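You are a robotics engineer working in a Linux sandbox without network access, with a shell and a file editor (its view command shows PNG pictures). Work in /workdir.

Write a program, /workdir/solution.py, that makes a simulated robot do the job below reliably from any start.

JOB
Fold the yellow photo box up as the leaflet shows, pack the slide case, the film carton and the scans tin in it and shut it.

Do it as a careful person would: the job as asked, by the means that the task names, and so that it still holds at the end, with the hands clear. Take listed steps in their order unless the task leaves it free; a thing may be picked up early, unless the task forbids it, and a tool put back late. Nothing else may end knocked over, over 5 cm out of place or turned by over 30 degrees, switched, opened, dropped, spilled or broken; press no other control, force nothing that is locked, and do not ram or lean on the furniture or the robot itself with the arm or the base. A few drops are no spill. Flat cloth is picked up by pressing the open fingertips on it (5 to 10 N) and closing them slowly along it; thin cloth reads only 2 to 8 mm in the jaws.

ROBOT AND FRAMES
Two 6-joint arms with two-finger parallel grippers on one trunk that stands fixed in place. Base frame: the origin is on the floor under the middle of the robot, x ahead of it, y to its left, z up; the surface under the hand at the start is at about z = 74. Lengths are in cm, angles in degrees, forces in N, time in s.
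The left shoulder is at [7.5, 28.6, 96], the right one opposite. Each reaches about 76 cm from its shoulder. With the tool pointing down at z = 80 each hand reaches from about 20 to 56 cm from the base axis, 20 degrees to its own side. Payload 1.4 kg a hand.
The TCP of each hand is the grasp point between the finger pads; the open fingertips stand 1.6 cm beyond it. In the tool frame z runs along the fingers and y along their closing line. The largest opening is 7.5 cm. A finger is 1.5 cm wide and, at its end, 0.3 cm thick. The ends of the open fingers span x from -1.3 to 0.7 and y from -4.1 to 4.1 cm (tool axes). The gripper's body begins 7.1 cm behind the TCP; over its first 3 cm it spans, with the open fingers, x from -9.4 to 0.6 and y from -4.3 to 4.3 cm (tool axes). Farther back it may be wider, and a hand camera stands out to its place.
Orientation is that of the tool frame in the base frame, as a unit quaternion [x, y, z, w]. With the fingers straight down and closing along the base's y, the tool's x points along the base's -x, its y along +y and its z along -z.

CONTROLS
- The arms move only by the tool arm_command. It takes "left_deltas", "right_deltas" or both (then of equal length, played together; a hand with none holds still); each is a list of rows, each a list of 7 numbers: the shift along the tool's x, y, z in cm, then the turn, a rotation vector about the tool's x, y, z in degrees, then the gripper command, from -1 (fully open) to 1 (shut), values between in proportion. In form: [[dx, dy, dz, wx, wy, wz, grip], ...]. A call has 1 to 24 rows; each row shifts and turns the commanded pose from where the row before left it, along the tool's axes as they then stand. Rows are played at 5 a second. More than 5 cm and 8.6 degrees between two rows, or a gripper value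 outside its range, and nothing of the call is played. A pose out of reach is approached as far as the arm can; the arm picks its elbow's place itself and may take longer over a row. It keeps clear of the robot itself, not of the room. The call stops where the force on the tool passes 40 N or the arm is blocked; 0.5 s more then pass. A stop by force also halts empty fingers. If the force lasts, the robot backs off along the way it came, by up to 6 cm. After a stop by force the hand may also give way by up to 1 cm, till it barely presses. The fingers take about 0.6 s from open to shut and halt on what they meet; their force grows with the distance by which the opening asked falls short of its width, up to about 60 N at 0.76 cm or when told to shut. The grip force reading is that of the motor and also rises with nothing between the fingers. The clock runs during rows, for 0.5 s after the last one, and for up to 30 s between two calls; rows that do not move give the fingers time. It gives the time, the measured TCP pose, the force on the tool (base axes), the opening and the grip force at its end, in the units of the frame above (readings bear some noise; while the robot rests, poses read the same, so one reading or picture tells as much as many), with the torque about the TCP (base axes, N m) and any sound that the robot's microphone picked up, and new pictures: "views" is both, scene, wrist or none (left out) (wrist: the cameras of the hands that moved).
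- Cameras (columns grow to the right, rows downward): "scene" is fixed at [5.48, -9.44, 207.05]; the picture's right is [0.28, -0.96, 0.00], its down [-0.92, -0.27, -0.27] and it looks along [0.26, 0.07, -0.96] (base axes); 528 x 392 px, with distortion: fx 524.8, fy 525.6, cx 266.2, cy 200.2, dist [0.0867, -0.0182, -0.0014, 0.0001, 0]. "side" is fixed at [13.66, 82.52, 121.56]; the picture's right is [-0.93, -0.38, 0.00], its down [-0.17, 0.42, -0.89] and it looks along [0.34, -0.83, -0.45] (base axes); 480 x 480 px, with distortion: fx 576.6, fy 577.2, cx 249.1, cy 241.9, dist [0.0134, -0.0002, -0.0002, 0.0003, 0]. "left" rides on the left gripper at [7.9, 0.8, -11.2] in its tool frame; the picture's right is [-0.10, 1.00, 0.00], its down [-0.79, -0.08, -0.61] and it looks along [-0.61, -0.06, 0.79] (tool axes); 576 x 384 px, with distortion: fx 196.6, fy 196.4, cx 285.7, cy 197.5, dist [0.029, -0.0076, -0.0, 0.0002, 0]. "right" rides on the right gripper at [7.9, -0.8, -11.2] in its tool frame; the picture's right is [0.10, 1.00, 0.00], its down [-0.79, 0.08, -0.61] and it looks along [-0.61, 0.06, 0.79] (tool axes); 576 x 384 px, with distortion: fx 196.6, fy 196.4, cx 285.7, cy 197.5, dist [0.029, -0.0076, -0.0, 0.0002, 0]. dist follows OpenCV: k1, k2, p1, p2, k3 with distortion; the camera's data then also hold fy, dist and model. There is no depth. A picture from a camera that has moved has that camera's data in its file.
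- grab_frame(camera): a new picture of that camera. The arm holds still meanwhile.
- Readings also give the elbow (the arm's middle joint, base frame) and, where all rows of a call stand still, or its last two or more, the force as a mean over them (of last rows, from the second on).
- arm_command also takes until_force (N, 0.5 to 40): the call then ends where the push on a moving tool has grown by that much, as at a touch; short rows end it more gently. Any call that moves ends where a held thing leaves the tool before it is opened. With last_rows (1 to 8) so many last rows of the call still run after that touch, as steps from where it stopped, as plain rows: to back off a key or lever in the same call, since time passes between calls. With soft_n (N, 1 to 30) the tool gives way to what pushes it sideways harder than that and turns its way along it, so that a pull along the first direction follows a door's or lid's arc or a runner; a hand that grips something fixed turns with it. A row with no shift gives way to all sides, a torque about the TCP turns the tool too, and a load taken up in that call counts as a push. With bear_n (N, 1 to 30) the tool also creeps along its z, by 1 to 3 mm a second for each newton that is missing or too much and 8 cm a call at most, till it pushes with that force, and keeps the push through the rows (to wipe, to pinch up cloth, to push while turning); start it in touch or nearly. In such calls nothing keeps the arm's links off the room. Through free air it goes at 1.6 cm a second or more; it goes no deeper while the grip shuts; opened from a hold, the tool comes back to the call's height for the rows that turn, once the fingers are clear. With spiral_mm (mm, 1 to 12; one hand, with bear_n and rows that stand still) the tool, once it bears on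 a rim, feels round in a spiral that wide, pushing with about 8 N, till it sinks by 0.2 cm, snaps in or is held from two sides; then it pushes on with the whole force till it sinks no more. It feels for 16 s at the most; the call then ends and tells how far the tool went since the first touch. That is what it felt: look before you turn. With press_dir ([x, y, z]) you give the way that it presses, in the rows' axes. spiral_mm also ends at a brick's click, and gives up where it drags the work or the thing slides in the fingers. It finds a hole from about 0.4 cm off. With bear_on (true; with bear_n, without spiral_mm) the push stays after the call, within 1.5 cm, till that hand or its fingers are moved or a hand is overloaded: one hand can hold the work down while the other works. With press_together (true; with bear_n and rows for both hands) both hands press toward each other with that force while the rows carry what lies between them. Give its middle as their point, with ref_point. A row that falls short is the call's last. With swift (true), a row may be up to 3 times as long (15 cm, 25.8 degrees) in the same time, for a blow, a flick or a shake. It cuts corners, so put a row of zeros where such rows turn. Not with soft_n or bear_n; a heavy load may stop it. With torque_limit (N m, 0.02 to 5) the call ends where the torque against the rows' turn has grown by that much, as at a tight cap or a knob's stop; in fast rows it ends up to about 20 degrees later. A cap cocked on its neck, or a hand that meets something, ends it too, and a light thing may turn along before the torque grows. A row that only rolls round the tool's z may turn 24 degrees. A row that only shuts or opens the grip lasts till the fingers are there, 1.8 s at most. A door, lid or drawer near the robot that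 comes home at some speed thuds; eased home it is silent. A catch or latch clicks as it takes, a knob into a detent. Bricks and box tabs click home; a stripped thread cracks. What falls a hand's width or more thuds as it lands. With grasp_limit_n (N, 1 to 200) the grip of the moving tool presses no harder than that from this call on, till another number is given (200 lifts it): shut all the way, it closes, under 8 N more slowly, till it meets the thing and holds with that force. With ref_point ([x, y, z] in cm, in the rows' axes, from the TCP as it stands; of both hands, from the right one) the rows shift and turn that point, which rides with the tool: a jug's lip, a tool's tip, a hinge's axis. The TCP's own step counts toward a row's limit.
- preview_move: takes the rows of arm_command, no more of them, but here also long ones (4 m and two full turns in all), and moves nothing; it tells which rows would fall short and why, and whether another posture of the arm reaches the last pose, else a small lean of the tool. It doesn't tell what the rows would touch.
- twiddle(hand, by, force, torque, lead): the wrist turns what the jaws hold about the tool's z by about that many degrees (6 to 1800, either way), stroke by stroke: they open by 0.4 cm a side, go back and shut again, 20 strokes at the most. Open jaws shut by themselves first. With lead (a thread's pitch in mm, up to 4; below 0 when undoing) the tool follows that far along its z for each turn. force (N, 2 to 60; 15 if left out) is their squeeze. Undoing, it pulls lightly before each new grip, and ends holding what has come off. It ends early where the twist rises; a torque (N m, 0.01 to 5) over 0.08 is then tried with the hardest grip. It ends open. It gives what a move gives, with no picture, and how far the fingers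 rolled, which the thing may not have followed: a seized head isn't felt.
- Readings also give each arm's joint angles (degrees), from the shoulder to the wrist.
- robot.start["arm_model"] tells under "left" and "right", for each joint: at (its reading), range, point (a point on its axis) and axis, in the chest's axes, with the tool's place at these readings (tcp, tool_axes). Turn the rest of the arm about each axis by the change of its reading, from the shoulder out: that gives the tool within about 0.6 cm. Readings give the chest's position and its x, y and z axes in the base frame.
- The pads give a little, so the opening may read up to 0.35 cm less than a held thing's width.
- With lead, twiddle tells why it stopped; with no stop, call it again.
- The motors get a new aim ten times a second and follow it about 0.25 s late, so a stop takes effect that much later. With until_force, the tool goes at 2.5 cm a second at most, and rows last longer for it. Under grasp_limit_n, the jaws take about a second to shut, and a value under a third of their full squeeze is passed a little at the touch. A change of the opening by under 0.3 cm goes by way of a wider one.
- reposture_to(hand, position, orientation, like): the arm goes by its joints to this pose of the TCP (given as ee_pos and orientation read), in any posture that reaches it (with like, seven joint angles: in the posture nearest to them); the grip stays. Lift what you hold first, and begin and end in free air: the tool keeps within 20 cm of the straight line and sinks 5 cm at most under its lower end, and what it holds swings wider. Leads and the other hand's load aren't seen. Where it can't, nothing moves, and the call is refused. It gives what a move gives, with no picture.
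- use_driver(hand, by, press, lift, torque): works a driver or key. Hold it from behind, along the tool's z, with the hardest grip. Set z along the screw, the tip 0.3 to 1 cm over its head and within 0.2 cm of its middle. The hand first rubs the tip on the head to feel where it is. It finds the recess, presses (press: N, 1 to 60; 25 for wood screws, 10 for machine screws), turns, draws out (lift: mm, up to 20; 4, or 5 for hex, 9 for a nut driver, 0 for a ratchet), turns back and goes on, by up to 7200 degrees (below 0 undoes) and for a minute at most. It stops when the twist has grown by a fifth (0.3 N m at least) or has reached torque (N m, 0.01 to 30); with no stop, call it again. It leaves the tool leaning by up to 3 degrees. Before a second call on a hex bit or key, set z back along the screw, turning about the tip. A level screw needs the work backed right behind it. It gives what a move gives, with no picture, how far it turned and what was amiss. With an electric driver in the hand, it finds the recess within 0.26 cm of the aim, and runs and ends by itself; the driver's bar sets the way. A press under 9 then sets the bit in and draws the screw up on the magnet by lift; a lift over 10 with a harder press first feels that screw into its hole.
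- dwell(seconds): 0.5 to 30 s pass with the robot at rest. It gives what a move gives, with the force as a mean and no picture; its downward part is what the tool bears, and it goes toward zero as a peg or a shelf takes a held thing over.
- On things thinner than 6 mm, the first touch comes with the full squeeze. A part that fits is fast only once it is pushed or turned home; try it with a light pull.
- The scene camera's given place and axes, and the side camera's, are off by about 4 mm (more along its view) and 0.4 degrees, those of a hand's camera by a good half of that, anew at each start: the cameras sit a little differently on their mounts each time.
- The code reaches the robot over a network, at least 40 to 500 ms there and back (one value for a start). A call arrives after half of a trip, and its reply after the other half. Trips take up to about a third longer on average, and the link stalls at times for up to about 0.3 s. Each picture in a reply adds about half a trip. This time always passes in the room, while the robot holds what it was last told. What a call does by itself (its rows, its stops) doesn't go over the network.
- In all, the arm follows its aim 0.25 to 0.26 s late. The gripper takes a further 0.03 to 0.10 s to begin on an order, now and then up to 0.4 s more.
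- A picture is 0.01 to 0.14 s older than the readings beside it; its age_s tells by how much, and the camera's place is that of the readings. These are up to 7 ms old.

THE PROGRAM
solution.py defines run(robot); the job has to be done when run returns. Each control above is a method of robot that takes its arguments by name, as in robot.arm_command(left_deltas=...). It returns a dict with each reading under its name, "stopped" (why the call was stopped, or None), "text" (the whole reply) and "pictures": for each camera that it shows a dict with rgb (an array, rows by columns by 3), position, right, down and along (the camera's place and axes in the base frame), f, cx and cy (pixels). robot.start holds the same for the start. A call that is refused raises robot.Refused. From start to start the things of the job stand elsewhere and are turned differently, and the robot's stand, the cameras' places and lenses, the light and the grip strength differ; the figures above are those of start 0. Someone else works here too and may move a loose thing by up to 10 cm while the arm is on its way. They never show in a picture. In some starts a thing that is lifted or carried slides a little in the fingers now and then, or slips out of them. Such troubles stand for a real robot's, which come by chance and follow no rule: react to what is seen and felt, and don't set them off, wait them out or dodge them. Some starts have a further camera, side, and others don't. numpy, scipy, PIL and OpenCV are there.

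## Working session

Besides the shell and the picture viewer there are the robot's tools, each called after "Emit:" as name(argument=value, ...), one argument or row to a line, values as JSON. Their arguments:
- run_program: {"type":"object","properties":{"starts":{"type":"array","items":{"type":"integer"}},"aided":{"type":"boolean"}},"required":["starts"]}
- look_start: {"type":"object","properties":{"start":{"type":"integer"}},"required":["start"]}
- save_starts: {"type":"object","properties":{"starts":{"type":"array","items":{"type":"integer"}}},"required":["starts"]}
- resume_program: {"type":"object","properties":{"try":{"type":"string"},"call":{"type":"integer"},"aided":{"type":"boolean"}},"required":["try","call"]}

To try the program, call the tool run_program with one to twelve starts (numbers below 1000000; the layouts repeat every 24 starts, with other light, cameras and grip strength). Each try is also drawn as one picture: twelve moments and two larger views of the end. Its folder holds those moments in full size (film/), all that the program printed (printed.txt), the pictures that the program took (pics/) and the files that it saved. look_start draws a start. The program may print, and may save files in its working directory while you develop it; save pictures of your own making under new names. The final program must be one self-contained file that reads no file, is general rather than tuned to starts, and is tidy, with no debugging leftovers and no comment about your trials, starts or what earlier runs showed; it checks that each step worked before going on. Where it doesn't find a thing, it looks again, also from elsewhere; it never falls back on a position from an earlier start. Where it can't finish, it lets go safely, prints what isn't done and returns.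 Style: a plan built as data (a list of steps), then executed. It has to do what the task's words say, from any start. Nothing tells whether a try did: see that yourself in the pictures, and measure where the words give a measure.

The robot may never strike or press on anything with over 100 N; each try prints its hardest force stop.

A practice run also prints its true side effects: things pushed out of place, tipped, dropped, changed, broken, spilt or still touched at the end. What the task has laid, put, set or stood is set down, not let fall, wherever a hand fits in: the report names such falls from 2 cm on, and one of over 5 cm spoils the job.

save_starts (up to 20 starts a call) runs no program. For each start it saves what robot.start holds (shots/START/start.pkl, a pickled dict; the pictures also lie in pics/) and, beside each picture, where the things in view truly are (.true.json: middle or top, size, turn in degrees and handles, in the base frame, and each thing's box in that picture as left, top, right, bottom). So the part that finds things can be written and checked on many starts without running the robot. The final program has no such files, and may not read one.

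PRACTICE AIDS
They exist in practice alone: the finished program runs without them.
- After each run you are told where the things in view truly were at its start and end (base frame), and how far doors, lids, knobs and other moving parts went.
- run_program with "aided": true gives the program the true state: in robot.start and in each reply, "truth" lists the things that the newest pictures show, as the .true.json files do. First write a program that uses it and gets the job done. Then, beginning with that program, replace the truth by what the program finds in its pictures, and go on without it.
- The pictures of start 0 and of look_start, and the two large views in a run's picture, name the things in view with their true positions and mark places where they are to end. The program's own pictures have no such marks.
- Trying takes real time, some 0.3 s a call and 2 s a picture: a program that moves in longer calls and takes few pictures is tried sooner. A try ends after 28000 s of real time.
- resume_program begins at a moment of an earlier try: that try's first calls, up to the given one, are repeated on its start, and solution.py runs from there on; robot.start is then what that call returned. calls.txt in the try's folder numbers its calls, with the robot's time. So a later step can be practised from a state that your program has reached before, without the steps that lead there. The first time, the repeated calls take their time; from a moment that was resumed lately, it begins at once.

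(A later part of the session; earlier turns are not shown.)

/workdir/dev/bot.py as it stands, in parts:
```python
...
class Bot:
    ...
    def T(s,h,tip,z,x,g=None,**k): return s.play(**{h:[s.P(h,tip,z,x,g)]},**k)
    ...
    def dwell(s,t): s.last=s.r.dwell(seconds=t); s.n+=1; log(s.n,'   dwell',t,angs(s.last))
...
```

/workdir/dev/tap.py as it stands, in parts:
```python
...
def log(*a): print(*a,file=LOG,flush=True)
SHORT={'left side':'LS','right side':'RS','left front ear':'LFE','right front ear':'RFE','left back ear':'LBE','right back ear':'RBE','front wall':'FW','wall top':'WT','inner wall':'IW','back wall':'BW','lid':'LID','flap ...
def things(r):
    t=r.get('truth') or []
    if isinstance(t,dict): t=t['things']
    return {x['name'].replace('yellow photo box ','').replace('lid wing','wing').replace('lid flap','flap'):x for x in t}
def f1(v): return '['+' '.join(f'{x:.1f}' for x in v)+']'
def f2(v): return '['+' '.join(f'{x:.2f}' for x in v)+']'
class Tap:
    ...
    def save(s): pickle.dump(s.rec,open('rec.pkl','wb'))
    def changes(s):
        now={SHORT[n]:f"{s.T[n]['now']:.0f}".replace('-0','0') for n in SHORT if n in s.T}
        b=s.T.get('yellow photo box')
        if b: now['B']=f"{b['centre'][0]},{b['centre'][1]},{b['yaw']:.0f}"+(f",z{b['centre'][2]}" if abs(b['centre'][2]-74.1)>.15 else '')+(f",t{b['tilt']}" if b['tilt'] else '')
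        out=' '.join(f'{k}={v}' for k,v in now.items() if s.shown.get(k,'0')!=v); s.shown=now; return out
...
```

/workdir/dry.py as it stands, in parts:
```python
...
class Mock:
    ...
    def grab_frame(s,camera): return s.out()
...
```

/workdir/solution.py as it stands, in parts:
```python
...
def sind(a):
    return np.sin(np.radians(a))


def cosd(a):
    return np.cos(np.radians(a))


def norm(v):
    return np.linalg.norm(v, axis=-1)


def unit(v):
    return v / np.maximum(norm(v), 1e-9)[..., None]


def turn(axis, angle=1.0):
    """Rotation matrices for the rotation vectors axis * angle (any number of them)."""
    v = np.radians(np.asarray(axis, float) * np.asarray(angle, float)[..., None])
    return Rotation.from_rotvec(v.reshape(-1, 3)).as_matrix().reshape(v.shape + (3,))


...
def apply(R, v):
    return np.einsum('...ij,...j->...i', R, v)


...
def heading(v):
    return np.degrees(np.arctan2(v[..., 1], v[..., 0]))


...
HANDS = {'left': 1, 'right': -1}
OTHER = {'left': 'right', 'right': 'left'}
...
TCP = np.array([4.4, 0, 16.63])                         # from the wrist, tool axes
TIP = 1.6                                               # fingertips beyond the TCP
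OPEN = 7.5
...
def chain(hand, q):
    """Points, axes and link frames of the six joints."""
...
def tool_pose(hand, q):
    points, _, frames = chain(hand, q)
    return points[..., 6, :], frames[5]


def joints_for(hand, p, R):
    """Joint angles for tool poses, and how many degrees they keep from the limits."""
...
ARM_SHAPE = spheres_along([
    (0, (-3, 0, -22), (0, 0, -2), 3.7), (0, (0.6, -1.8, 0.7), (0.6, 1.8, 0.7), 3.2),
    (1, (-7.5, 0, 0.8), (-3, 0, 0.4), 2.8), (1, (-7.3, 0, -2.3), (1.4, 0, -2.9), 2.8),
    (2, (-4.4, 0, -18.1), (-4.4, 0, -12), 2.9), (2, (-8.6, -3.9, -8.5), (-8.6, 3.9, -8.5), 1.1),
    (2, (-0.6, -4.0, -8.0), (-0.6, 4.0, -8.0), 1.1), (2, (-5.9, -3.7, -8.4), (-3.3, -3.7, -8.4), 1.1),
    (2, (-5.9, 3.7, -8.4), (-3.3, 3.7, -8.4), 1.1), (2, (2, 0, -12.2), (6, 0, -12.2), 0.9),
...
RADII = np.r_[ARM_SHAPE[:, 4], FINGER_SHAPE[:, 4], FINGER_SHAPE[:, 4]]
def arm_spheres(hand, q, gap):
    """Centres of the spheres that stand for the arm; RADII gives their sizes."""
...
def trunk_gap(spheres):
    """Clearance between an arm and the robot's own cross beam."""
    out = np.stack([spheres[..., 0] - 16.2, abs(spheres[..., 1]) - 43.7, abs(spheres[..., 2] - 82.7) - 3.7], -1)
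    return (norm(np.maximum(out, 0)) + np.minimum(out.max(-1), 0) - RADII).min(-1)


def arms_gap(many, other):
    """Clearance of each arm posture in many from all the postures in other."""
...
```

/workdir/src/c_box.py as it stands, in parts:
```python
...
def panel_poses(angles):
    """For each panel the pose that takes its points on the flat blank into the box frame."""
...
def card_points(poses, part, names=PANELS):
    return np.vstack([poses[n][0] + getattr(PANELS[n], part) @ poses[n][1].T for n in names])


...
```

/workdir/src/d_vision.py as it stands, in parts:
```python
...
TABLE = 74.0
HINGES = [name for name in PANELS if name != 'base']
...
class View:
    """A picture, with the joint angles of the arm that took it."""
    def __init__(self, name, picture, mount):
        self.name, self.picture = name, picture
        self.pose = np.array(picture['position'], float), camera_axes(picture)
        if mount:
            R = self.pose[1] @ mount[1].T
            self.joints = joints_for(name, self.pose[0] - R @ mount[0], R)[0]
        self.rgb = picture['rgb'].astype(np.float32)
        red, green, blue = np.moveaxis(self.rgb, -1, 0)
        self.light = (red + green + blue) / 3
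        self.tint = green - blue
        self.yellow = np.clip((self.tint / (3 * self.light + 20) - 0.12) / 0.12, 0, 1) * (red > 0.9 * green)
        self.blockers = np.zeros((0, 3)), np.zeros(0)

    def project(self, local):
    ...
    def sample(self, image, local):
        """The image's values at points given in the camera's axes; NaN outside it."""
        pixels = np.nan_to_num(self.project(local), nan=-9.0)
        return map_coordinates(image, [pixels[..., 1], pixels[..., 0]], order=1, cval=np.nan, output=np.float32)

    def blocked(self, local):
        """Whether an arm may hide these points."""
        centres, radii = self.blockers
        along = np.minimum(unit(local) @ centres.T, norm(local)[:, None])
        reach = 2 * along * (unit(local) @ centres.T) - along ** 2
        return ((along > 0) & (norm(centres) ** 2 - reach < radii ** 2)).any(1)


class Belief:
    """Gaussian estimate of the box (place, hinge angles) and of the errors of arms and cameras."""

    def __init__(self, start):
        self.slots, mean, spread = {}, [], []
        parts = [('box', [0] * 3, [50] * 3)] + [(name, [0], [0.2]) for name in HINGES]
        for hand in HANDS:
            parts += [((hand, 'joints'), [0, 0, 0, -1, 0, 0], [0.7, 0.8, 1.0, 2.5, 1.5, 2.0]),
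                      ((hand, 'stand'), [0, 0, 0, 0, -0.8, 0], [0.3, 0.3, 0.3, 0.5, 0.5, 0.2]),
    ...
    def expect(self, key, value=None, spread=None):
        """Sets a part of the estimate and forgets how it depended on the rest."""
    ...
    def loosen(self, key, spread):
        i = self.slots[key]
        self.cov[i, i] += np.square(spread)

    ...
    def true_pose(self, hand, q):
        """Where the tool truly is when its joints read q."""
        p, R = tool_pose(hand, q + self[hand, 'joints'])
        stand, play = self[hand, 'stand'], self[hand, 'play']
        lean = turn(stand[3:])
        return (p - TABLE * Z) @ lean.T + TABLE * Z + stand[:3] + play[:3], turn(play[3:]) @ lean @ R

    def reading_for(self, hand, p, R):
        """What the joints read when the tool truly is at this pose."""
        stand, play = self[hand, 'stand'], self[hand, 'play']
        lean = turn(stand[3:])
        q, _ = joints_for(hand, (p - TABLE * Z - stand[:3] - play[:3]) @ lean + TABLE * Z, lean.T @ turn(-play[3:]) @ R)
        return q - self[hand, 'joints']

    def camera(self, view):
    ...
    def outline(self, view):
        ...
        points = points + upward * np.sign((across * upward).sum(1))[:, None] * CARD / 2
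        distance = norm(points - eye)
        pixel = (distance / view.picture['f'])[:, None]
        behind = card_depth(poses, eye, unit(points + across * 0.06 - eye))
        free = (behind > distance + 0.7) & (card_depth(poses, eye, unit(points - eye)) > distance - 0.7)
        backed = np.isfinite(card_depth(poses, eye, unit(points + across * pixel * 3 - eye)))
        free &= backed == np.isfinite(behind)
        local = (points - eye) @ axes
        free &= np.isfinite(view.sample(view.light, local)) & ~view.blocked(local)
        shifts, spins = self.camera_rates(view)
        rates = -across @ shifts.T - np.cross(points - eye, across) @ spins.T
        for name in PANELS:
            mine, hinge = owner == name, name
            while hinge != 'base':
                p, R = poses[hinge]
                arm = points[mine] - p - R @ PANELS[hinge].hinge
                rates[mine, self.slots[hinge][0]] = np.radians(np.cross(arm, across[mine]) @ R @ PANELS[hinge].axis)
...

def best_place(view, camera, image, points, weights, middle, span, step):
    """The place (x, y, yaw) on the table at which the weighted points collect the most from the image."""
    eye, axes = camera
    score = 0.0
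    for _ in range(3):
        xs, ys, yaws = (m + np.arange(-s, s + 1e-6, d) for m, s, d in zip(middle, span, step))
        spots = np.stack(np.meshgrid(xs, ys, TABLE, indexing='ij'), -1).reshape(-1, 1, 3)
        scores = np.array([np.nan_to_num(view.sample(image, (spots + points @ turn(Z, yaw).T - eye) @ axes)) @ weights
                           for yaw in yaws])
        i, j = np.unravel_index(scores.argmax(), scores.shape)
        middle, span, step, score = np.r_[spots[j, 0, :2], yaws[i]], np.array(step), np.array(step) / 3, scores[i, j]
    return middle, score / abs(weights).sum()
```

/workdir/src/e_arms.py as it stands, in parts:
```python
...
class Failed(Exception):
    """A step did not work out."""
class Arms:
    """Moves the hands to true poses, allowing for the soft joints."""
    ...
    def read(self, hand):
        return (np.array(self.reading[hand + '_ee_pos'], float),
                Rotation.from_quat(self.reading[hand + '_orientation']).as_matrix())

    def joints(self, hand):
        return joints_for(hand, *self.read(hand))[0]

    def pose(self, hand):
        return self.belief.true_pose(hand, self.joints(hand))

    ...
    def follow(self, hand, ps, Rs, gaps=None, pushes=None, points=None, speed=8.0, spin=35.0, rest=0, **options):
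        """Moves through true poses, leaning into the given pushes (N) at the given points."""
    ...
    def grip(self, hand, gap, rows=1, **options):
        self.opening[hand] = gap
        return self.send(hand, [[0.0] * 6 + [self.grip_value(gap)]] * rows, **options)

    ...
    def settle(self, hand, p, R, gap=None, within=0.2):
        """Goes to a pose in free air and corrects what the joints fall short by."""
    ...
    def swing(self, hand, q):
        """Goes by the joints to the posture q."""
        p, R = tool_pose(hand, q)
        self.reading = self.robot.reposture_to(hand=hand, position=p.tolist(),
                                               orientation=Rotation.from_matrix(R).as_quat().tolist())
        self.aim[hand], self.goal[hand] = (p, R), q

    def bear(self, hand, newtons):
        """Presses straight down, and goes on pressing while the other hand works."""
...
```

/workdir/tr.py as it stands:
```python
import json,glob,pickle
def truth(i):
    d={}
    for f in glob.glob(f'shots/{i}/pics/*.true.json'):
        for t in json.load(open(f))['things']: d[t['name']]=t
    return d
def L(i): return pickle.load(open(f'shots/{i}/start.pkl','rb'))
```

View /workdir/v/a.png

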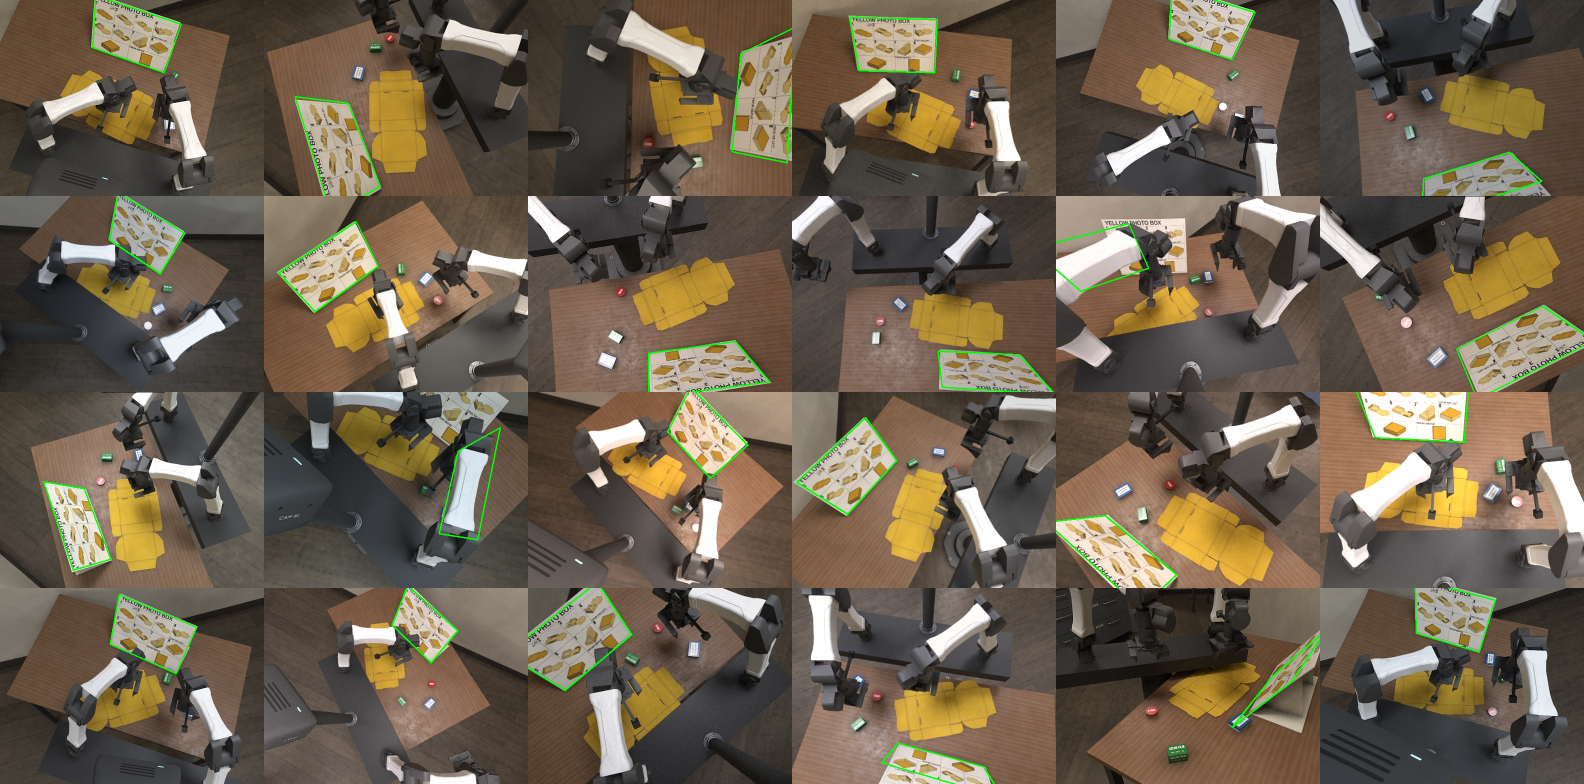

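```bash
cd /workdir; python3 - <<'EOF'
s=open('src/d_vision.py').read()
a=s.index('def best_place'); 
s=s[:a]+'''def best_place(looks, points, weights, middle, span, step):
    """The place (x, y, yaw) at which the weighted points collect the most from the (view, image) pairs."""
    score = 0.0
    for _ in range(3):
        xs, ys, yaws = (m + np.arange(-s, s + 1e-6, d) for m, s, d in zip(middle, span, step))
        spots = np.stack(np.meshgrid(xs, ys, TABLE, indexing='ij'), -1).reshape(-1, 1, 3)
        scores = np.array([sum(np.nan_to_num(view.sample(image, view.local(spots + points @ turn(Z, yaw).T))) @ weights
                               for view, image in looks) for yaw in yaws])
        i, j = np.unravel_index(scores.argmax(), scores.shape)
        middle, span, step, score = np.r_[spots[j, 0, :2], yaws[i]], np.array(step), np.array(step) / 3, scores[i, j]
    return middle, score / abs(weights).sum()


def find_box(views, angles, middle, span):
    """Rough place of the box, folded to these angles, and how well it matches."""
    poses = panel_poses(angles)
    card = card_points(poses, 'face')[::9]
    grid = np.stack(np.meshgrid(np.arange(-18, 19, 2.0), np.arange(-23, 36, 2.0), 0), -1).reshape(-1, 3)
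    apart = cKDTree(card_points(poses, 'face')[:, :2]).query(grid[:, :2])[0]
    ring = grid[(apart > 1.2) & (apart < 3.5)]
    looks = [(view, (2 * view.yellow - 1) * view.clear) for view in views]
    return best_place(looks, np.vstack([card, ring]), np.r_[np.ones(len(card)), -np.ones(len(ring))], middle, span, (2.5, 2.5, 8))


def leaflet_face(across, up):
    """Points on the leaflet's face, from the middle of its foot."""
    across, up = np.broadcast_arrays(across, up)
    return np.stack([14.4 * up, across, 26.5 * up], -1).reshape(-1, 3)


def find_leaflet(views):
    across, up = np.linspace(-20, 20, 15), np.linspace(0.03, 0.96, 10)
    face = leaflet_face(across[:, None], up)
    foot = leaflet_face(across, 0)
    ring = np.vstack([foot - 1.2 * X, foot - 2.5 * X, leaflet_face(across, 1.05), leaflet_face(22.2, up), leaflet_face(-22.2, up)])
    looks = []
    for view in views:
        green = view.rgb[..., 1]
        if (view.yellow > 0.9).sum() > 500:
            bright = (green / np.percentile(green[view.yellow > 0.9], 60) - 0.85) / 0.12
            looks.append((view, np.clip(bright, -1, 1) * view.clear))
    weights = np.r_[np.ones(len(face)), -2 * np.ones(len(ring))]
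    return best_place(looks, np.vstack([face, ring]), weights, (60, 15, 0), (27, 36, 56), (3, 3, 8))


'''
s=s.replace("""        self.blockers = np.zeros((0, 3)), np.zeros(0)
""","""        self.clear = np.ones(self.light.shape, np.float32)
        self.eye, self.axes = self.pose

    def local(self, points):
        return (points - self.eye) @ self.axes
""")
a=s.index("    def blocked("); b=s.index("class Belief")
s=s[:a]+'''    def hide(self, centres, radii):
        """Marks what these spheres may cover as not clear."""
        local = self.local(centres)
        ahead = (norm(local) > radii + 3) & (local[:, 2] > 0)
        height, width = self.clear.shape
        rays = self.rays(np.stack(np.meshgrid(np.arange(2, width, 4), np.arange(2, height, 4)), -1))
        covered = (rays @ local[ahead].T > np.sqrt(norm(local[ahead]) ** 2 - radii[ahead] ** 2)).any(1)
        self.clear *= 1 - cv2.resize(covered.reshape(-1, len(range(2, width, 4))).astype(np.float32), (width, height))


'''+s[b:]
s=s.replace("free &= np.isfinite(view.sample(view.light, local)) & ~view.blocked(local)","free &= view.sample(view.clear, local) > 0.9")
open('src/d_vision.py','w').write(s)
EOF
cat > src/f_plan.py <<'EOF'
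# ---------------------------------------------------------------- choosing how to stand the hands
DOWN = np.diag([-1.0, 1.0, -1.0])
INNER, MIDDLE, OUTER = -1, 0, 1
PARK = {hand: joints_for(hand, np.array([25, 43.0 * s, 97]), DOWN)[0] for hand, s in HANDS.items()}


def grid(*axes):
    return np.stack(np.meshgrid(*axes, indexing='ij'), -1).reshape(-1, len(axes)).astype(float)


class Stroke:
    """Turns ways about a hinge into tool poses.

    A way is (along, out, up, roll, gap, finger): the place of the inner or outer fingertip, or of
    the point between them, from the hinge; how far the wrist leans in over the hinge; the opening.
    A stance is (shift along the hinge, lean along it, extra roll, 1 if the tool is turned round).
    """

    def __init__(self, origin, out, hand=None, stance=None):
        self.origin, self.hand, self.stance = np.array([*origin[:2], 0.0]), hand, stance
        self.axes = np.column_stack([np.cross(out, Z), out, Z])

    def poses(self, box, ways, stance=None):
        """Tool positions, orientations and the fingertip's places in the room."""
        shift, lean, roll, flip = np.moveaxis((self.stance if stance is None else stance)[..., None], -2, 0)
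        ways = np.atleast_2d(ways)
        axes = box[1] @ self.axes
        R = axes @ turn(X, ways[:, 3] + roll) @ turn(Y, lean) @ DOWN
        tips = box[0] + box[1] @ self.origin + (ways[:, :3] + shift[..., None] * X) @ axes.T
        p = tips - apply(R, TIP * Z + (ways[:, 4] * ways[:, 5] / 2)[:, None] * Y)
        return p, R @ turn(Z, 180 * flip), tips

    def way_of(self, box, pose, gap, finger):
        """The way that the tool is at."""
        axes, R = box[1] @ self.axes, pose[1] @ turn(Z, 180 * self.stance[3])
        tip = (pose[0] + R @ [0, gap * finger / 2, TIP] - box[0] - box[1] @ self.origin) @ axes - self.stance[0] * X
        closing = R[:, 1] @ axes
        return np.array([*tip, heading(closing[1:]) - self.stance[2], gap, finger])


class Room:
    """What the arms have to keep clear of."""

    def __init__(self, points):
        self.tree = cKDTree(points)

    def gap(self, spheres):
        near = self.tree.query(spheres, distance_upper_bound=9)[0]
        body = slice(0, len(ARM_SHAPE))
        above = (spheres[..., body, 2] - RADII[body] - TABLE).min(-1)
        return np.minimum(np.minimum((near - RADII).min(-1), above), np.minimum(trunk_gap(spheres) - 0.7, 5))


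def posture_costs(hand, p, R, gaps, room):
    """Joints, spheres and a cost for each of several ways through the same number of poses."""
    q, margin = joints_for(hand, p, R)
    margin = margin.min(1)
    cost, spheres = np.full(len(q), np.inf), np.zeros(q.shape[:2] + (len(RADII), 3))
    fit = margin > 7
    if fit.any():
        spheres[fit] = arm_spheres(hand, q[fit], gaps)
        clear = room.gap(spheres[fit]).min(1)
        cost[fit] = np.where(clear > 0.5, (np.maximum(16 - margin[fit], 0) / 5) ** 2 + np.maximum(2 - clear, 0) ** 2, np.inf)
    return spheres, cost


def hold_options(hand, box, spots, room):
    """Poses in which the shut fingertips press on one of the spots (x, y, cost), the cheapest first."""
    tilts = np.vstack([[0, 0], grid([14, 26, 36], np.arange(0, 360, 45))])
    options = grid(np.arange(len(spots)), np.arange(len(tilts)), np.arange(0, 360, 30)).astype(int)
    spot, (tilt, way) = spots[options[:, 0]], tilts[options[:, 1]].T
    R = turn(np.c_[cosd(way), sind(way), 0 * way], tilt) @ turn(Z, options[:, 2]) @ DOWN
    tips = box[0] + np.c_[spot[:, :2], np.full(len(spot), CARD)] @ box[1].T
    p = tips - R @ (TIP * Z)
    slant = np.degrees(np.arccos(unit(R @ (TCP + TIP * Z)) @ -Z))
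    usable = (joints_for(hand, p, R)[1] > 7) & (slant < 38)
    p, R = p[usable], R[usable]
    spheres, cost = posture_costs(hand, p[:, None], R[:, None], 0.0, room)
    cost += (spot[:, 2] + (slant / 22) ** 2 + (tilt / 35) ** 2)[usable]
    order = np.argsort(cost)[:np.isfinite(cost).sum()]
    return cost[order], p[order], R[order], spheres[order, 0]


def choose(stroke, ways, stances, box, room, spots=None, hold_room=None):
    """Picks the hand and stance for a stroke and, given spots, a pose for the other hand to hold the card.

    Gives (cost, hand, stance, the working arm's spheres, holding pose).
    """
    p, R, _ = stroke.poses(box, ways, stances)
    best = (np.inf, None, None, None, None)
    for hand in HANDS:
        spheres, cost = posture_costs(hand, p, R, ways[:, 4], room)
        cost += ((stances[:, :3] / [5, 22, 14]) ** 2).sum(1)
        holds = None
        for i in np.argsort(cost)[:14]:
            if cost[i] >= best[0]:
                break
            if spots is None:
                best = (cost[i], hand, stances[i], spheres[i], None)
                break
            holds = holds or hold_options(OTHER[hand], box, spots, hold_room)
            for first in range(0, len(holds[0]), 150):
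                if cost[i] + holds[0][first] >= best[0]:
                    break
                part = slice(first, first + 150)
                clear = arms_gap(holds[3][part], spheres[i, ::2])
                total = cost[i] + holds[0][part] + np.where(clear > 2, np.maximum(4 - clear, 0) ** 2 / 2, np.inf)
                j = total.argmin()
                if total[j] < best[0]:
                    best = (total[j], hand, stances[i], spheres[i], (holds[1][first + j], holds[2][first + j]))
    return best


# ---------------------------------------------------------------- the ways of the fingers
def polar(radius, angle, outside=0.0):
    """(out, up) of a point on a panel folded to this angle, or so far outside its middle plane."""
    return np.array([radius * cosd(angle) + outside * sind(angle), CARD / 2 + radius * sind(angle) - outside * cosd(angle)])


def lift_ways(width):
    """One fingertip bears on the card at the crease; the other takes the flat panel's edge up."""
    gap = min(width + 1.7, OPEN)
    return np.array([[0, -0.7, 6, -4, gap, INNER], [0, -0.7, CARD, -4, gap, INNER], [0, 0, CARD, 20, width, INNER],
                     [0, 0, CARD, 42, width, INNER], [0, -1, 4, 42, gap, INNER]])


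def push_way(width, angle):
    """The outer pad has the panel's edge; past the upright its tip presses on the panel."""
    roll, overlap = np.interp(angle, [20, 140], [-14, 6]), np.interp(angle, [40, 90], [1.0, 1.4])
    lying = max(angle - 90, roll)
    out, up = polar(width, angle, CARD / 2) + overlap * np.array([sind(lying), -cosd(lying)])
    return np.array([0, out, max(up, 0.55), roll, 5.5, OUTER])


def push_ways(width, start, end):
    first = push_way(width, start) + [0, 1.0, 0, 0, 0, 0]
    angles = np.linspace(start, end, int((end - start) / 18) + 2)
    return np.array([first + [0, 0, 5, 0, 0, 0], first] + [push_way(width, angle) for angle in angles])


def ear_ways(side, end):
    """The inner finger takes the ear round while the outer one backs the side wall."""
    ways = [[end * 11.2, *polar(height, side, 2.0), side - 90, 0, INNER] for height in (9, 3.2)]
    for angle, outer in ((5, 0.8), (45, 1.0), (90, 1.2), (125, 1.2), (150, 1.0), (168, 0.5)):
        inner = -4 * sind(angle) + np.interp(angle, [60, 130], [0.6, -0.3])
        ways.append([end * (7.33 + 4 * cosd(angle)), *polar(3.2, side, inner), side - 90, outer - inner, INNER])
    return np.array(ways + [[end * 3.4, *polar(height, side, 0), side - 90, 5, MIDDLE] for height in (3.2, 8)])


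FRONT_WAYS = np.array([
    [0, 12.6, 6.0, -42, 0, INNER], [0, 12.6, 0.8, -42, 0, INNER], [0, 10.8, 0.9, -42, 0, INNER],
    [0, 9.0, 1.7, -42, 0, INNER], [0, 7.5, 3.4, -42, 0, INNER], [0, 5.6, 5.7, -36, 0, INNER],
    [0, 3.0, 7.3, -30, 0, INNER], [0, 0.5, 7.9, -24, 4.5, INNER], [0, -2.0, 7.5, -18, 4.5, INNER],
    [0, -3.2, 5.9, -10, 4.5, INNER], [0, -3.2, 4.2, -4, 3.9, INNER], [0, -2.3, 2.9, 0, 2.8, INNER],
    [0, -1.5, 1.6, 0, 1.8, INNER], [0, -0.3, 8.0, 0, 4, MIDDLE]])


EOF
cat > src/g_job.py <<'EOF'
# ---------------------------------------------------------------- the job
class Job:
    def __init__(self, robot):
        self.robot = robot
        self.belief = Belief(robot.start)
        self.arms = Arms(robot, self.belief)
        self.leaflet, self.things, self.holding = None, {}, None

    # ----- looking
    def view(self, name):
        view = View(name, self.robot.grab_frame(camera=name)['pictures'][name], self.belief.mounts[name])
        self.belief.expect((name, 'play'), 0)
        view.eye, view.axes = self.belief.camera(view)
        for hand in HANDS:
            view.hide(self.arms.spheres(hand), RADII + (0.6 if hand == name else 1.5))
            if hand != name:
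                pivots = chain(hand, self.arms.joints(hand))[0]
                view.hide(np.vstack([np.linspace(pivots[i], pivots[i + 1], 7) for i in (1, 2)]), np.full(14, 6.5))
        return view

    def look(self, name):
        """Brings the estimate of the box up to date from one camera."""
        view = self.view(name)
        if not self.belief.fit(view):
            place, _ = find_box([view], self.belief.angles(), self.belief['box'], (12.5, 12.5, 32))
            self.belief.expect('box', place, [1.2, 1.2, 4])
            if not self.belief.fit(view):
                raise Failed('the box is not where it was')
        return view

    def room(self, skip=()):
        p, R = self.belief.box()
        poses = panel_poses(self.belief.angles())
        names = [name for name in PANELS if name not in skip]
        card = np.vstack([card_points(poses, part, names) for part in ('face', 'rim')])
        leaflet = leaflet_face(np.linspace(-22, 22, 30)[:, None], np.linspace(0, 1.03, 20)) - X
        points = [p + card[card[:, 2] > 0.9] @ R.T, leaflet @ turn(Z, self.leaflet[2]).T + [*self.leaflet[:2], TABLE]]
        return Room(np.vstack(points + [thing.points() for thing in self.things.values()]))

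    # ----- getting about
    def travel(self, hand, q):
        """Takes the arm to a posture, by a detour where the straight way is not clear."""
        room, other, start = self.room(), self.arms.spheres(OTHER[hand]), self.arms.joints(hand)

        def raised(joints, height):
            p, R = tool_pose(hand, joints)
            return joints_for(hand, p + height * Z, R)[0]

        def clearance(route):
            ways = np.vstack([np.linspace(a, b, 12) for a, b in zip(route, route[1:])])
            spheres = arm_spheres(hand, joints_for(hand, *self.belief.true_pose(hand, ways))[0], self.arms.gap(hand))
            gaps = np.minimum(np.minimum(room.gap(spheres), arms_gap(spheres, other) - 1), spheres[..., 2].min(1) - TABLE - 1)
            return (gaps - np.minimum(np.interp(np.arange(len(gaps)), [0, 4, len(gaps) - 5, len(gaps) - 1],
                                                [gaps[0] - 0.3, 2, 2, gaps[-1] - 0.3]), 2)).min()

        ups = [(raised(start, height), raised(q, height)) for height in (5, 10)]
        detours = [[]] + [way for a, b in ups for way in ([(a + b) / 2], [a], [b], [a, b])] + [[PARK[hand]], [ups[0][0], PARK[hand], ups[0][1]]]
        routes = [[start, *detour, q] for detour in detours if all(joints_for(hand, *tool_pose(hand, v))[1] > 1 for v in detour)]
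        for posture in max(routes, key=lambda route: min(clearance(route), 0) - 0.01 * len(route))[1:]:
            self.arms.swing(hand, posture)

    def go(self, hand, p, R):
        self.belief.expect((hand, 'play'), 0)
        self.travel(hand, self.belief.reading_for(hand, p, R))

    def park(self, hand):
        if abs(self.arms.joints(hand) - PARK[hand]).max() > 5:
            self.travel(hand, PARK[hand])

    def make_way(self, hand, spheres):
        """Parks the hand if it is near where the other arm is going to be."""
        if arms_gap(self.arms.spheres(hand), spheres) < 6:
            self.park(hand)

    def hold(self, hand, p, R):
        """Pins the card to the table with the shut fingertips."""
        self.make_way(OTHER[hand], arm_spheres(hand, joints_for(hand, p + np.outer([0, 7], Z), R)[0], 0.0))
        self.arms.grip(hand, 0.0, grasp_limit_n=20)
        self.go(hand, p + 7 * Z, R)
        self.arms.follow(hand, [p + Z, p], [R, R], speed=12)
        self.holding = hand
        if self.arms.bear(hand, 17):
            raise Failed('could not hold the card down')

    def let_go(self):
        if self.holding:
            hand, self.holding = self.holding, None
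            self.arms.shift(hand, 9 * Z, speed=15)

    def take_stance(self, stroke, ways, shifts, rolls, skip, spots=None):
        """Plans a stroke, sets the holding hand and brings the working hand over its start."""
        stances = grid(shifts, [-36, -27, -18, -9, 0, 9, 18, 27, 36], rolls, [0, 1])
        cost, hand, stance, spheres, hold = choose(stroke, ways, stances, self.belief.box(), self.room(skip), spots, self.room())
        if hand is None:
            raise Failed('out of reach')
        stroke.hand, stroke.stance = hand, stance
        if hold:
            self.hold(OTHER[hand], *hold)
        else:
            self.make_way(OTHER[hand], spheres)
        p, R, _ = stroke.poses(self.belief.box(), ways[0])
        self.go(hand, p[0], R[0])
        self.arms.grip(hand, ways[0, 4], rows=3, grasp_limit_n=30)
        self.look(hand)

    def trace(self, stroke, ways, pushes=None, gaps=None, **options):
        """Takes the fingers through ways; pushes are (along, out, up) in N."""
        box, ways = self.belief.box(), np.atleast_2d(ways)
        p, R, tips = stroke.poses(box, ways)
        if pushes is not None:
            pushes = np.broadcast_to(pushes, tips.shape) @ (box[1] @ stroke.axes).T
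        return self.arms.follow(stroke.hand, p, R, ways[:, 4] if gaps is None else gaps, pushes, tips, **options)

    def approach(self, stroke, way):
        p, R, _ = stroke.poses(self.belief.box(), way)
        self.arms.settle(stroke.hand, p[0], R[0], way[4])

    def way(self, stroke, finger):
        return stroke.way_of(self.belief.box(), self.arms.pose(stroke.hand), self.arms.gap(stroke.hand), finger)

    # ----- folding
    def lift(self, name):
        """Breaks a flat panel's crease, so that its edge stands off the table."""
        panel = PANELS[name]
        width = panel.width + (PANELS['inner wall'].width if name == 'wall top' else 0)
        stroke, ways = Stroke(panel.hinge, panel.out), lift_ways(width)
        self.take_stance(stroke, ways, [-1.5, 0, 1.5] if 'side' not in name else [-4, -2, 0, 2, 4], [0], [name])
        hand = stroke.hand
        self.approach(stroke, ways[1] + [0, 0, 1, 0, 0, 0])
        middle = ways[1] + [0, ways[1, 4] / 2, -CARD, 0, 0, 1]
        self.trace(stroke, middle, [0, 0, -20], speed=3, rest=1)
        self.arms.grip(hand, 0.0, rows=5, grasp_limit_n=14)
        for roll in (4, 14, 28, 42):
            way = self.way(stroke, INNER)
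            if way[4] < width - 1:
                break
            way[3] = roll
            self.trace(stroke, way, [0, 0, -17], gaps=0.0, spin=15)
        way = self.way(stroke, INNER)
        self.trace(stroke, way, gaps=0.0)
        self.trace(stroke, [way + [0, 0, 0.5, 0, 0, 0], ways[4]], gaps=ways[4, 4])
        self.belief.loosen('box', [0.7, 0.7, 2])
        self.belief.expect(name, 17, 6)

    def push(self, name, target):
        """Folds a lifted panel far over, so that it springs back to about upright."""
        panel = PANELS[name]
        stroke = Stroke(panel.hinge, panel.out)
        if panel.parent == 'base':
            spots = np.c_[grid([-4.5, 0, 4.5], [-6, -3, 0, 3, 6]), np.zeros(15)]
        else:
            spots = np.c_[grid([-5, 0, 5], [15, 18, 21, 24]), np.zeros(12)]
        self.take_stance(stroke, push_ways(panel.width, self.belief[name][0], target),
                         [-5, -2.5, 0, 2.5, 5] if 'side' in name else [-1.5, 0, 1.5], [-16, -8, 0, 8],
                         [n for n in PANELS if name in (n, PANELS[n].parent)], spots)
        start = self.belief[name][0]
        self.approach(stroke, push_ways(panel.width, start, target)[1])
        angles = np.r_[np.arange(start, 110, 12), 115]
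        pushes = [[0, *(-4 * (polar(0, a, 1) - polar(0, a)) - [4 * cosd(min(a, 90)) ** 2, 0])] for a in angles]
        for part in np.array_split(np.arange(len(angles)), 3):
            self.trace(stroke, [push_way(panel.width, a) for a in angles[part]], np.array(pushes)[part], speed=4)
        force = 4.5
        for _ in range(6):
            way = self.way(stroke, OUTER)
            radius = norm(way[1:3] - [0, CARD / 2])
            angle = heading(way[1:3] - [0, CARD / 2]) + np.degrees(CARD / 2 / radius)
            if angle > target - 3:
                break
            goal = min(angle + 22, target)
            way = push_way(panel.width, goal)
            way[1:3] = polar(np.clip(radius, 2.5, panel.width - 1), goal, CARD / 2)
            self.trace(stroke, way, [0, *(-force * (polar(0, goal, 1) - polar(0, goal)))], speed=3, rest=1)
            force += 1
        back = [push_way(panel.width, a) for a in (120, 95, 70)]
        self.trace(stroke, back + [back[-1] + [0, 0.5, 5, 0, 0, 0]])
        self.let_go()
        self.belief.loosen('box', [0.4, 0.4, 1.5])
        self.belief.expect(name, 0.6 * target - 7, 7)

    def tuck(self, name):
        """Turns an ear in, nearly onto its side wall, so that it springs back to a right angle."""
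        side = PANELS[PANELS[name].parent]
        stroke, end = Stroke(side.hinge, side.out), PANELS[name].out @ side.axis
        spots = np.c_[grid([-4.5, 0, 4.5], [-5, 0, 5, 10]), np.tile([0, 0, 0, 0.5], 3)] * [1, -PANELS[name].out[1], 1]
        ways = ear_ways(self.belief[PANELS[name].parent][0], end)
        self.take_stance(stroke, ways, [0], [-10, 0, 10, 20], [name, PANELS[name].parent], spots)
        ways = ear_ways(self.belief[PANELS[name].parent][0], end)
        self.approach(stroke, ways[1])
        for part in (ways[2:4], ways[4:6], ways[6:8]):
            self.trace(stroke, part, speed=5, rest=1)
        self.trace(stroke, ways[8:])
        self.let_go()
        self.belief.loosen('box', [0.4, 0.4, 1.5])
        self.belief.expect(name, 90, 8)

    def roll_front(self):
        """Raises the front wall, rolls its top and the inner wall over the ears and presses the tabs home."""
        wall = PANELS['front wall']
        stroke = Stroke(wall.hinge, wall.out)
        spots = np.c_[grid([-4, 0, 4], [1, 3, 5]), np.tile([0, 0.2, 0.6], 3)]
        skip = ['front wall', 'wall top', 'inner wall', 'left front ear', 'right front ear']
        self.take_stance(stroke, FRONT_WAYS, [-1.5, 0, 1.5], [-8, 0, 8], skip, spots)
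        self.approach(stroke, FRONT_WAYS[1])
        for way in FRONT_WAYS[2:-1]:
            self.trace(stroke, way, speed=4)
        self.arms.grip(stroke.hand, 0.0, rows=5, grasp_limit_n=30)
        self.arms.grip(stroke.hand, 4.0, rows=2)
        self.trace(stroke, FRONT_WAYS[-1])
        self.let_go()
        self.belief.loosen('box', [0.4, 0.4, 1.5])
        for name in skip + ['left side', 'right side']:
            self.belief.expect(name, 90, 3)


EOF
cat > dev/aid.py <<'EOF'
class DevThing:
    def __init__(s,t): s.t=t
    def points(s):
        t=s.t; return grid(*[np.linspace(-v/2,v/2,5) for v in t['size']])@turn(Z,t['yaw']).T+t['centre']
def devjob(robot,truth_angles=True,state=None):
    tap=Tap(robot); 
    if 'pictures' not in robot.start or len(robot.start['pictures'])<3:
        tap.start=dict(robot.start)
        if 'left_ee_pos' not in tap.start: tap.start=tap.dwell(seconds=.5)
        tap.start['pictures']={h:tap.grab_frame(camera=h)['pictures'][h] for h in HANDS} if state is None else None
    if state is not None:
        job=pickle.loads(state); job.robot=job.arms.robot=tap; job.arms.reading=tap.start
    else: job=Job(tap)
    job.stroke=None
    def hook(name,k,r):
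        B=job.belief; txt=''
        if 'left_ee_pos' in r:
            h=k.get('hand') or ('left' if 'left_deltas' in k else 'right'); p,R=B.box()
            q=joints_for(h,np.array(r[h+'_ee_pos']),Rotation.from_quat(r[h+'_orientation']).as_matrix())[0]; P,Q=B.true_pose(h,q); g=r[h+'_finger_gap']; F=np.array(r[h+'_contact_force'])@R; s=job.stroke
            if name=='reposture_to' and not r['stopped']: return
            if s is not None and s.hand==h: a=s.way_of((p,R),(P,Q),g,-1); b=s.way_of((p,R),(P,Q),g,1); txt=f'a{a[0]:.1f} I{f1(a[1:3])} O{f1(b[1:3])} r{a[3]:.0f} F{f1(F@s.axes)}'
            else: txt=f2((P+Q@[0,0,TIP]-p)@R)+' F'+f1(F)
            txt=h[0]+' '+txt+f' g{g:.1f}'+(f" {r[h+'_grip_force']:.0f}N" if r[h+'_grip_force']>2 else '')
            extra=[l for l in r['text'].split('\n') if not l.startswith(('left_','right_','time_s','chest','left joints','right joints','stops so far')) and 'as much as was asked' not in l]
            if extra and ('bear_n' not in k or r['stopped']): txt+=' !'+' | '.join(extra)[:200]
            log(tap.n,txt,tap.changes())
    tap.hook=hook
    return tap,job
def _wrap():
    ts,lk,ft=Job.take_stance,Job.look,Belief.fit
    def take_stance(s,stroke,*a,**k):
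        s.stroke=stroke; return ts(s,stroke,*a,**k)
    ch=choose
    def choose2(*a,**k):
        t=_time.time(); r=ch(*a,**k); log('  plan %.1f'%r[0],r[1],r[2],r[4] and (f1((r[4][0]-a[3][0])@a[3][1]),f2(r[4][1][:,2]@a[3][1])),'%.1fs'%(_time.time()-t)); return r
    globals()['choose']=choose2
    def look(s,name):
        B=s.belief; b0=B['box'].copy(); a0=B.angles(); v=lk(s,name); T=s.robot.T; a=B.angles()
        log(s.robot.n,'look',name,'moved',f1(B['box']-b0),'play',f1(B[name,'play']),sum(v[0] for v in B.seen.values()),*[f"{SHORT[n]}:{a0[n]:.0f}>{a[n]:.0f}({T[n]['now']:.0f})" for n in a if n in T and (abs(a[n]-T[n]['now'])>2.5 or abs(a[n]-a0[n])>2)],s.robot.changes())
        if AID:
            for n in a:
                if n in T: B.expect(n,T[n]['now'],1)
        return v
    Job.take_stance,Job.look=take_stance,look
_wrap(); AID=True
def dump(job,tag):
    r,a=job.robot,job.arms.reading; job.robot=job.arms.robot=job.arms.reading=None
    open(f'state_{r.n}_{tag.replace(" ","_")}.pkl','wb').write(pickle.dumps(job)); job.robot=job.arms.robot=r; job.arms.reading=a; r.save()
def devsurvey(job):
    tap=job.robot
    for h in HANDS: job.arms.swing(h,PARK[h])
    v=job.view('scene'); place,sc=find_box([v],job.belief.angles(),(40,10,0),(22,30,56)); job.belief.expect('box',place,[1,1,2]); job.look('scene'); job.leaflet,s2=find_leaflet([v]); log('box',job.belief['box'],sc,'leaflet',job.leaflet,s2)
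    job.things={n:DevThing(tap.T[n]) for n in ('slide case','film carton','scans tin') if n in tap.T}
def devrun(job,steps):
    tap=job.robot
    try:
        for st in steps:
            log('==',*st,'t=',job.arms.reading['time_s']); getattr(job,st[0])(*st[1:]); job.stroke=None
            if AID:
                for n in HINGES:
                    if n in tap.T: job.belief.expect(n,tap.T[n]['now'],3)
            dump(job,'_'.join(map(str,st)))
    finally: tap.save()
EOF
cat > dev/x2.py <<'EOF'
def run(robot):
    tap,job=devjob(robot); devsurvey(job)
    devrun(job,[('lift','left side'),('push','left side',138),('lift','right side'),('push','right side',138),('tuck','left front ear'),('tuck','right front ear')])
EOF
cat > mk.sh <<'EOF'
#!/bin/bash
cat src/[a-g]_*.py dev/tap.py dev/aid.py "$@" > solution.py
EOF
./mk.sh dev/x2.py
cat > dev/reach2.py <<'EOF'
import sys; sys.path[:0]=['dev','.']
import glob,time
for f in sorted(glob.glob('src/[a-g]_*.py')): exec(open(f).read())
np.set_printoptions(suppress=True,precision=1,linewidth=200)
class Stop(Exception): pass
class J(Job):
    def __init__(s,place,leaf=62):
        from tr import L
        s.belief=Belief(L(0)); s.belief.expect('box',place); s.things={}; s.leaflet=(leaf,12,0)
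    def take_stance(s,stroke,ways,shifts,rolls,skip,spots=None):
        stances = grid(shifts, [-36, -27, -18, -9, 0, 9, 18, 27, 36], rolls, [0, 1])
        s.r=choose(stroke, ways, stances, s.belief.box(), s.room(skip), spots, s.room()); raise Stop
OPS=[('lift','left side',17),('push','left side',138,77),('lift','right side',17),('push','right side',138,77)]+[('tuck',f'{a} {b} ear',90) for b in ('front','back') for a in ('left','right')]+[('lift','wall top',17),('roll_front',None)]+[x for n in ('left wing','right wing','flap') for x in (('lift',n,17),('push',n,170,95))]
def costs(place,ops=range(99),leaf=62):
    j=J(place,leaf); out=[]
    for i,op in enumerate(OPS):
        if i in ops:
            try: getattr(j,op[0])(*op[1:-1])
            except Stop: out.append('%4.1f%s'%(j.r[0],j.r[1][0]) if j.r[1] else '  -  ')
        if op[-1]: j.belief.expect(op[1],op[-1])
        else:
            for n in ('front wall','wall top','inner wall','left side','right side'): j.belief.expect(n,90)
    return out
if __name__=='__main__':
    print('              lLS   pLS   lRS   pRS   LFE   RFE   LBE   RBE   lIW   FW    lLW   pLW   lRW   pRW   lFL   pFL')
    for place in eval(sys.argv[1]):
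        t=time.time(); print('%12s'%','.join(map(str,place)),*costs(place),'%.0fs'%(time.time()-t),flush=True)
EOF
python3 dev/reach2.py "[(36,9,19),(38,5,0),(38,-5,0)]"
```

```text
              lLS   pLS   lRS   pRS   LFE   RFE   LBE   RBE   lIW   FW    lLW   pLW   lRW   pRW   lFL   pFL
     36,9,19  0.3l  3.3r  0.0l  1.3l  0.3r  2.2l  3.7l  0.4l   -    1.4r   -     -    0.0l  3.8l   -    5.2l 6s
      38,5,0  1.0l  2.9r  0.3l  3.1l  0.2l  2.4r  0.3l  1.2l   -    0.9r  1.4l  3.4l  0.0l  7.0l  0.7l  2.8l 8s
     38,-5,0  1.0r  2.9l  0.3r  3.1r  0.2r  1.1r  0.2l  2.5l   -    1.2r  0.7l  4.3r  0.0l  3.7l  0.7l  2.8l 11s
```

```bash
cd /workdir; cat > dev/x2.py <<'EOF'
def run(robot):
    tap,job=devjob(robot); devsurvey(job)
    devrun(job,[('lift','wall top'),('lift','left side'),('push','left side',138),('lift','right side'),('push','right side',138),('tuck','left front ear'),('tuck','right front ear')])
EOF
./mk.sh dev/x2.py
cat > dry.py <<'EOF'
# kinematic dry run of solution.py: dry.py START (pictures are the start's, fits are skipped)
import sys,os,runpy,copy
from tr import *
src=open('solution.py').read(); i=int(sys.argv[1]); st=L(i); st['truth']=list(truth(i).values()); TR=truth(i)
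os.makedirs('/tmp/dry',exist_ok=True); os.chdir('/tmp/dry'); exec(src)
class Mock:
    Refused=RuntimeError
    def __init__(s): s.start=st; s.s={k:v for k,v in st.items()}; s.s['text']=''; s.s['stopped']=None
    def out(s): return dict(s.s)
    def arm_command(s,left_deltas=None,right_deltas=None,**k):
        for h,rows in (('left',left_deltas),('right',right_deltas)):
            if not rows: continue
            assert len(rows)<=24
            p=np.array(s.s[h+'_ee_pos']);R=Rotation.from_quat(s.s[h+'_orientation']).as_matrix()
            for r in rows:
                assert norm(np.array(r[:3]))<=5 and norm(np.array(r[3:6]))<=8.6 and abs(r[6])<=1 and all(type(v)==float for v in r),r
                p=p+R@r[:3];R=R@turn(r[3:6])
            s.reposture_to(h,p,Rotation.from_matrix(R).as_quat()); s.s[h+'_finger_gap']=max((1-r[6])*3.75,5 if k.get('grasp_limit_n')==14 else 0); s.s['time_s']+=.5+.2*len(rows)
        return s.out()
    def reposture_to(s,hand,position,orientation):
        s.s[hand+'_ee_pos']=list(position); s.s[hand+'_orientation']=list(orientation); return s.out()
    def grab_frame(s,camera): return s.out()
    def dwell(s,seconds): return s.out()
def fit(s,v): s.seen={}; return 1
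Belief.fit=fit; AID=False; dump=lambda *a:0
try: run(Mock()); print('dry ok'); os.system('grep -E "plan|==" log.txt | cut -c1-100 | tail -%s'%(sys.argv[2] if len(sys.argv)>2 else 2))
except Exception as e:
    import traceback; print(open('log.txt').read()[-300:]); print(''.join(traceback.format_exc().splitlines(True)[-12:]))
EOF
python3 dry.py 21 20
```

```text
== lift wall top t= 0.0
  plan 0.7 right [1.5 9.  0.  1. ] None 0.0s
== lift left side t= 11.399999999999999
  plan 0.2 left [0. 9. 0. 1.] None 0.0s
== push left side 138 t= 21.5
  plan 3.3 right [ -5. -27.   8.   0.] ('[4.3 6.4 1.8]', '[0.10 -0.22 -0.97]') 3.4s
== lift right side t= 36.9
  plan 0.0 left [0. 0. 0. 0.] None 0.0s
== push right side 138 t= 48.7
  plan 1.4 left [0. 0. 8. 0.] ('[-4.9 6.1 1.8]', '[0.23 -0.09 -0.97]') 0.8s
== tuck left front ear t= 65.2
  plan 0.2 right [0. 0. 0. 0.] ('[4.6 0.4 1.8]', '[-0.09 -0.23 -0.97]') 0.7s
== tuck right front ear t= 80.30000000000001
  plan 2.2 left [  0. -27.  10.   0.] ('[-4.6 4.6 1.8]', '[0.09 0.23 -0.97]') 0.1s
dry ok
```

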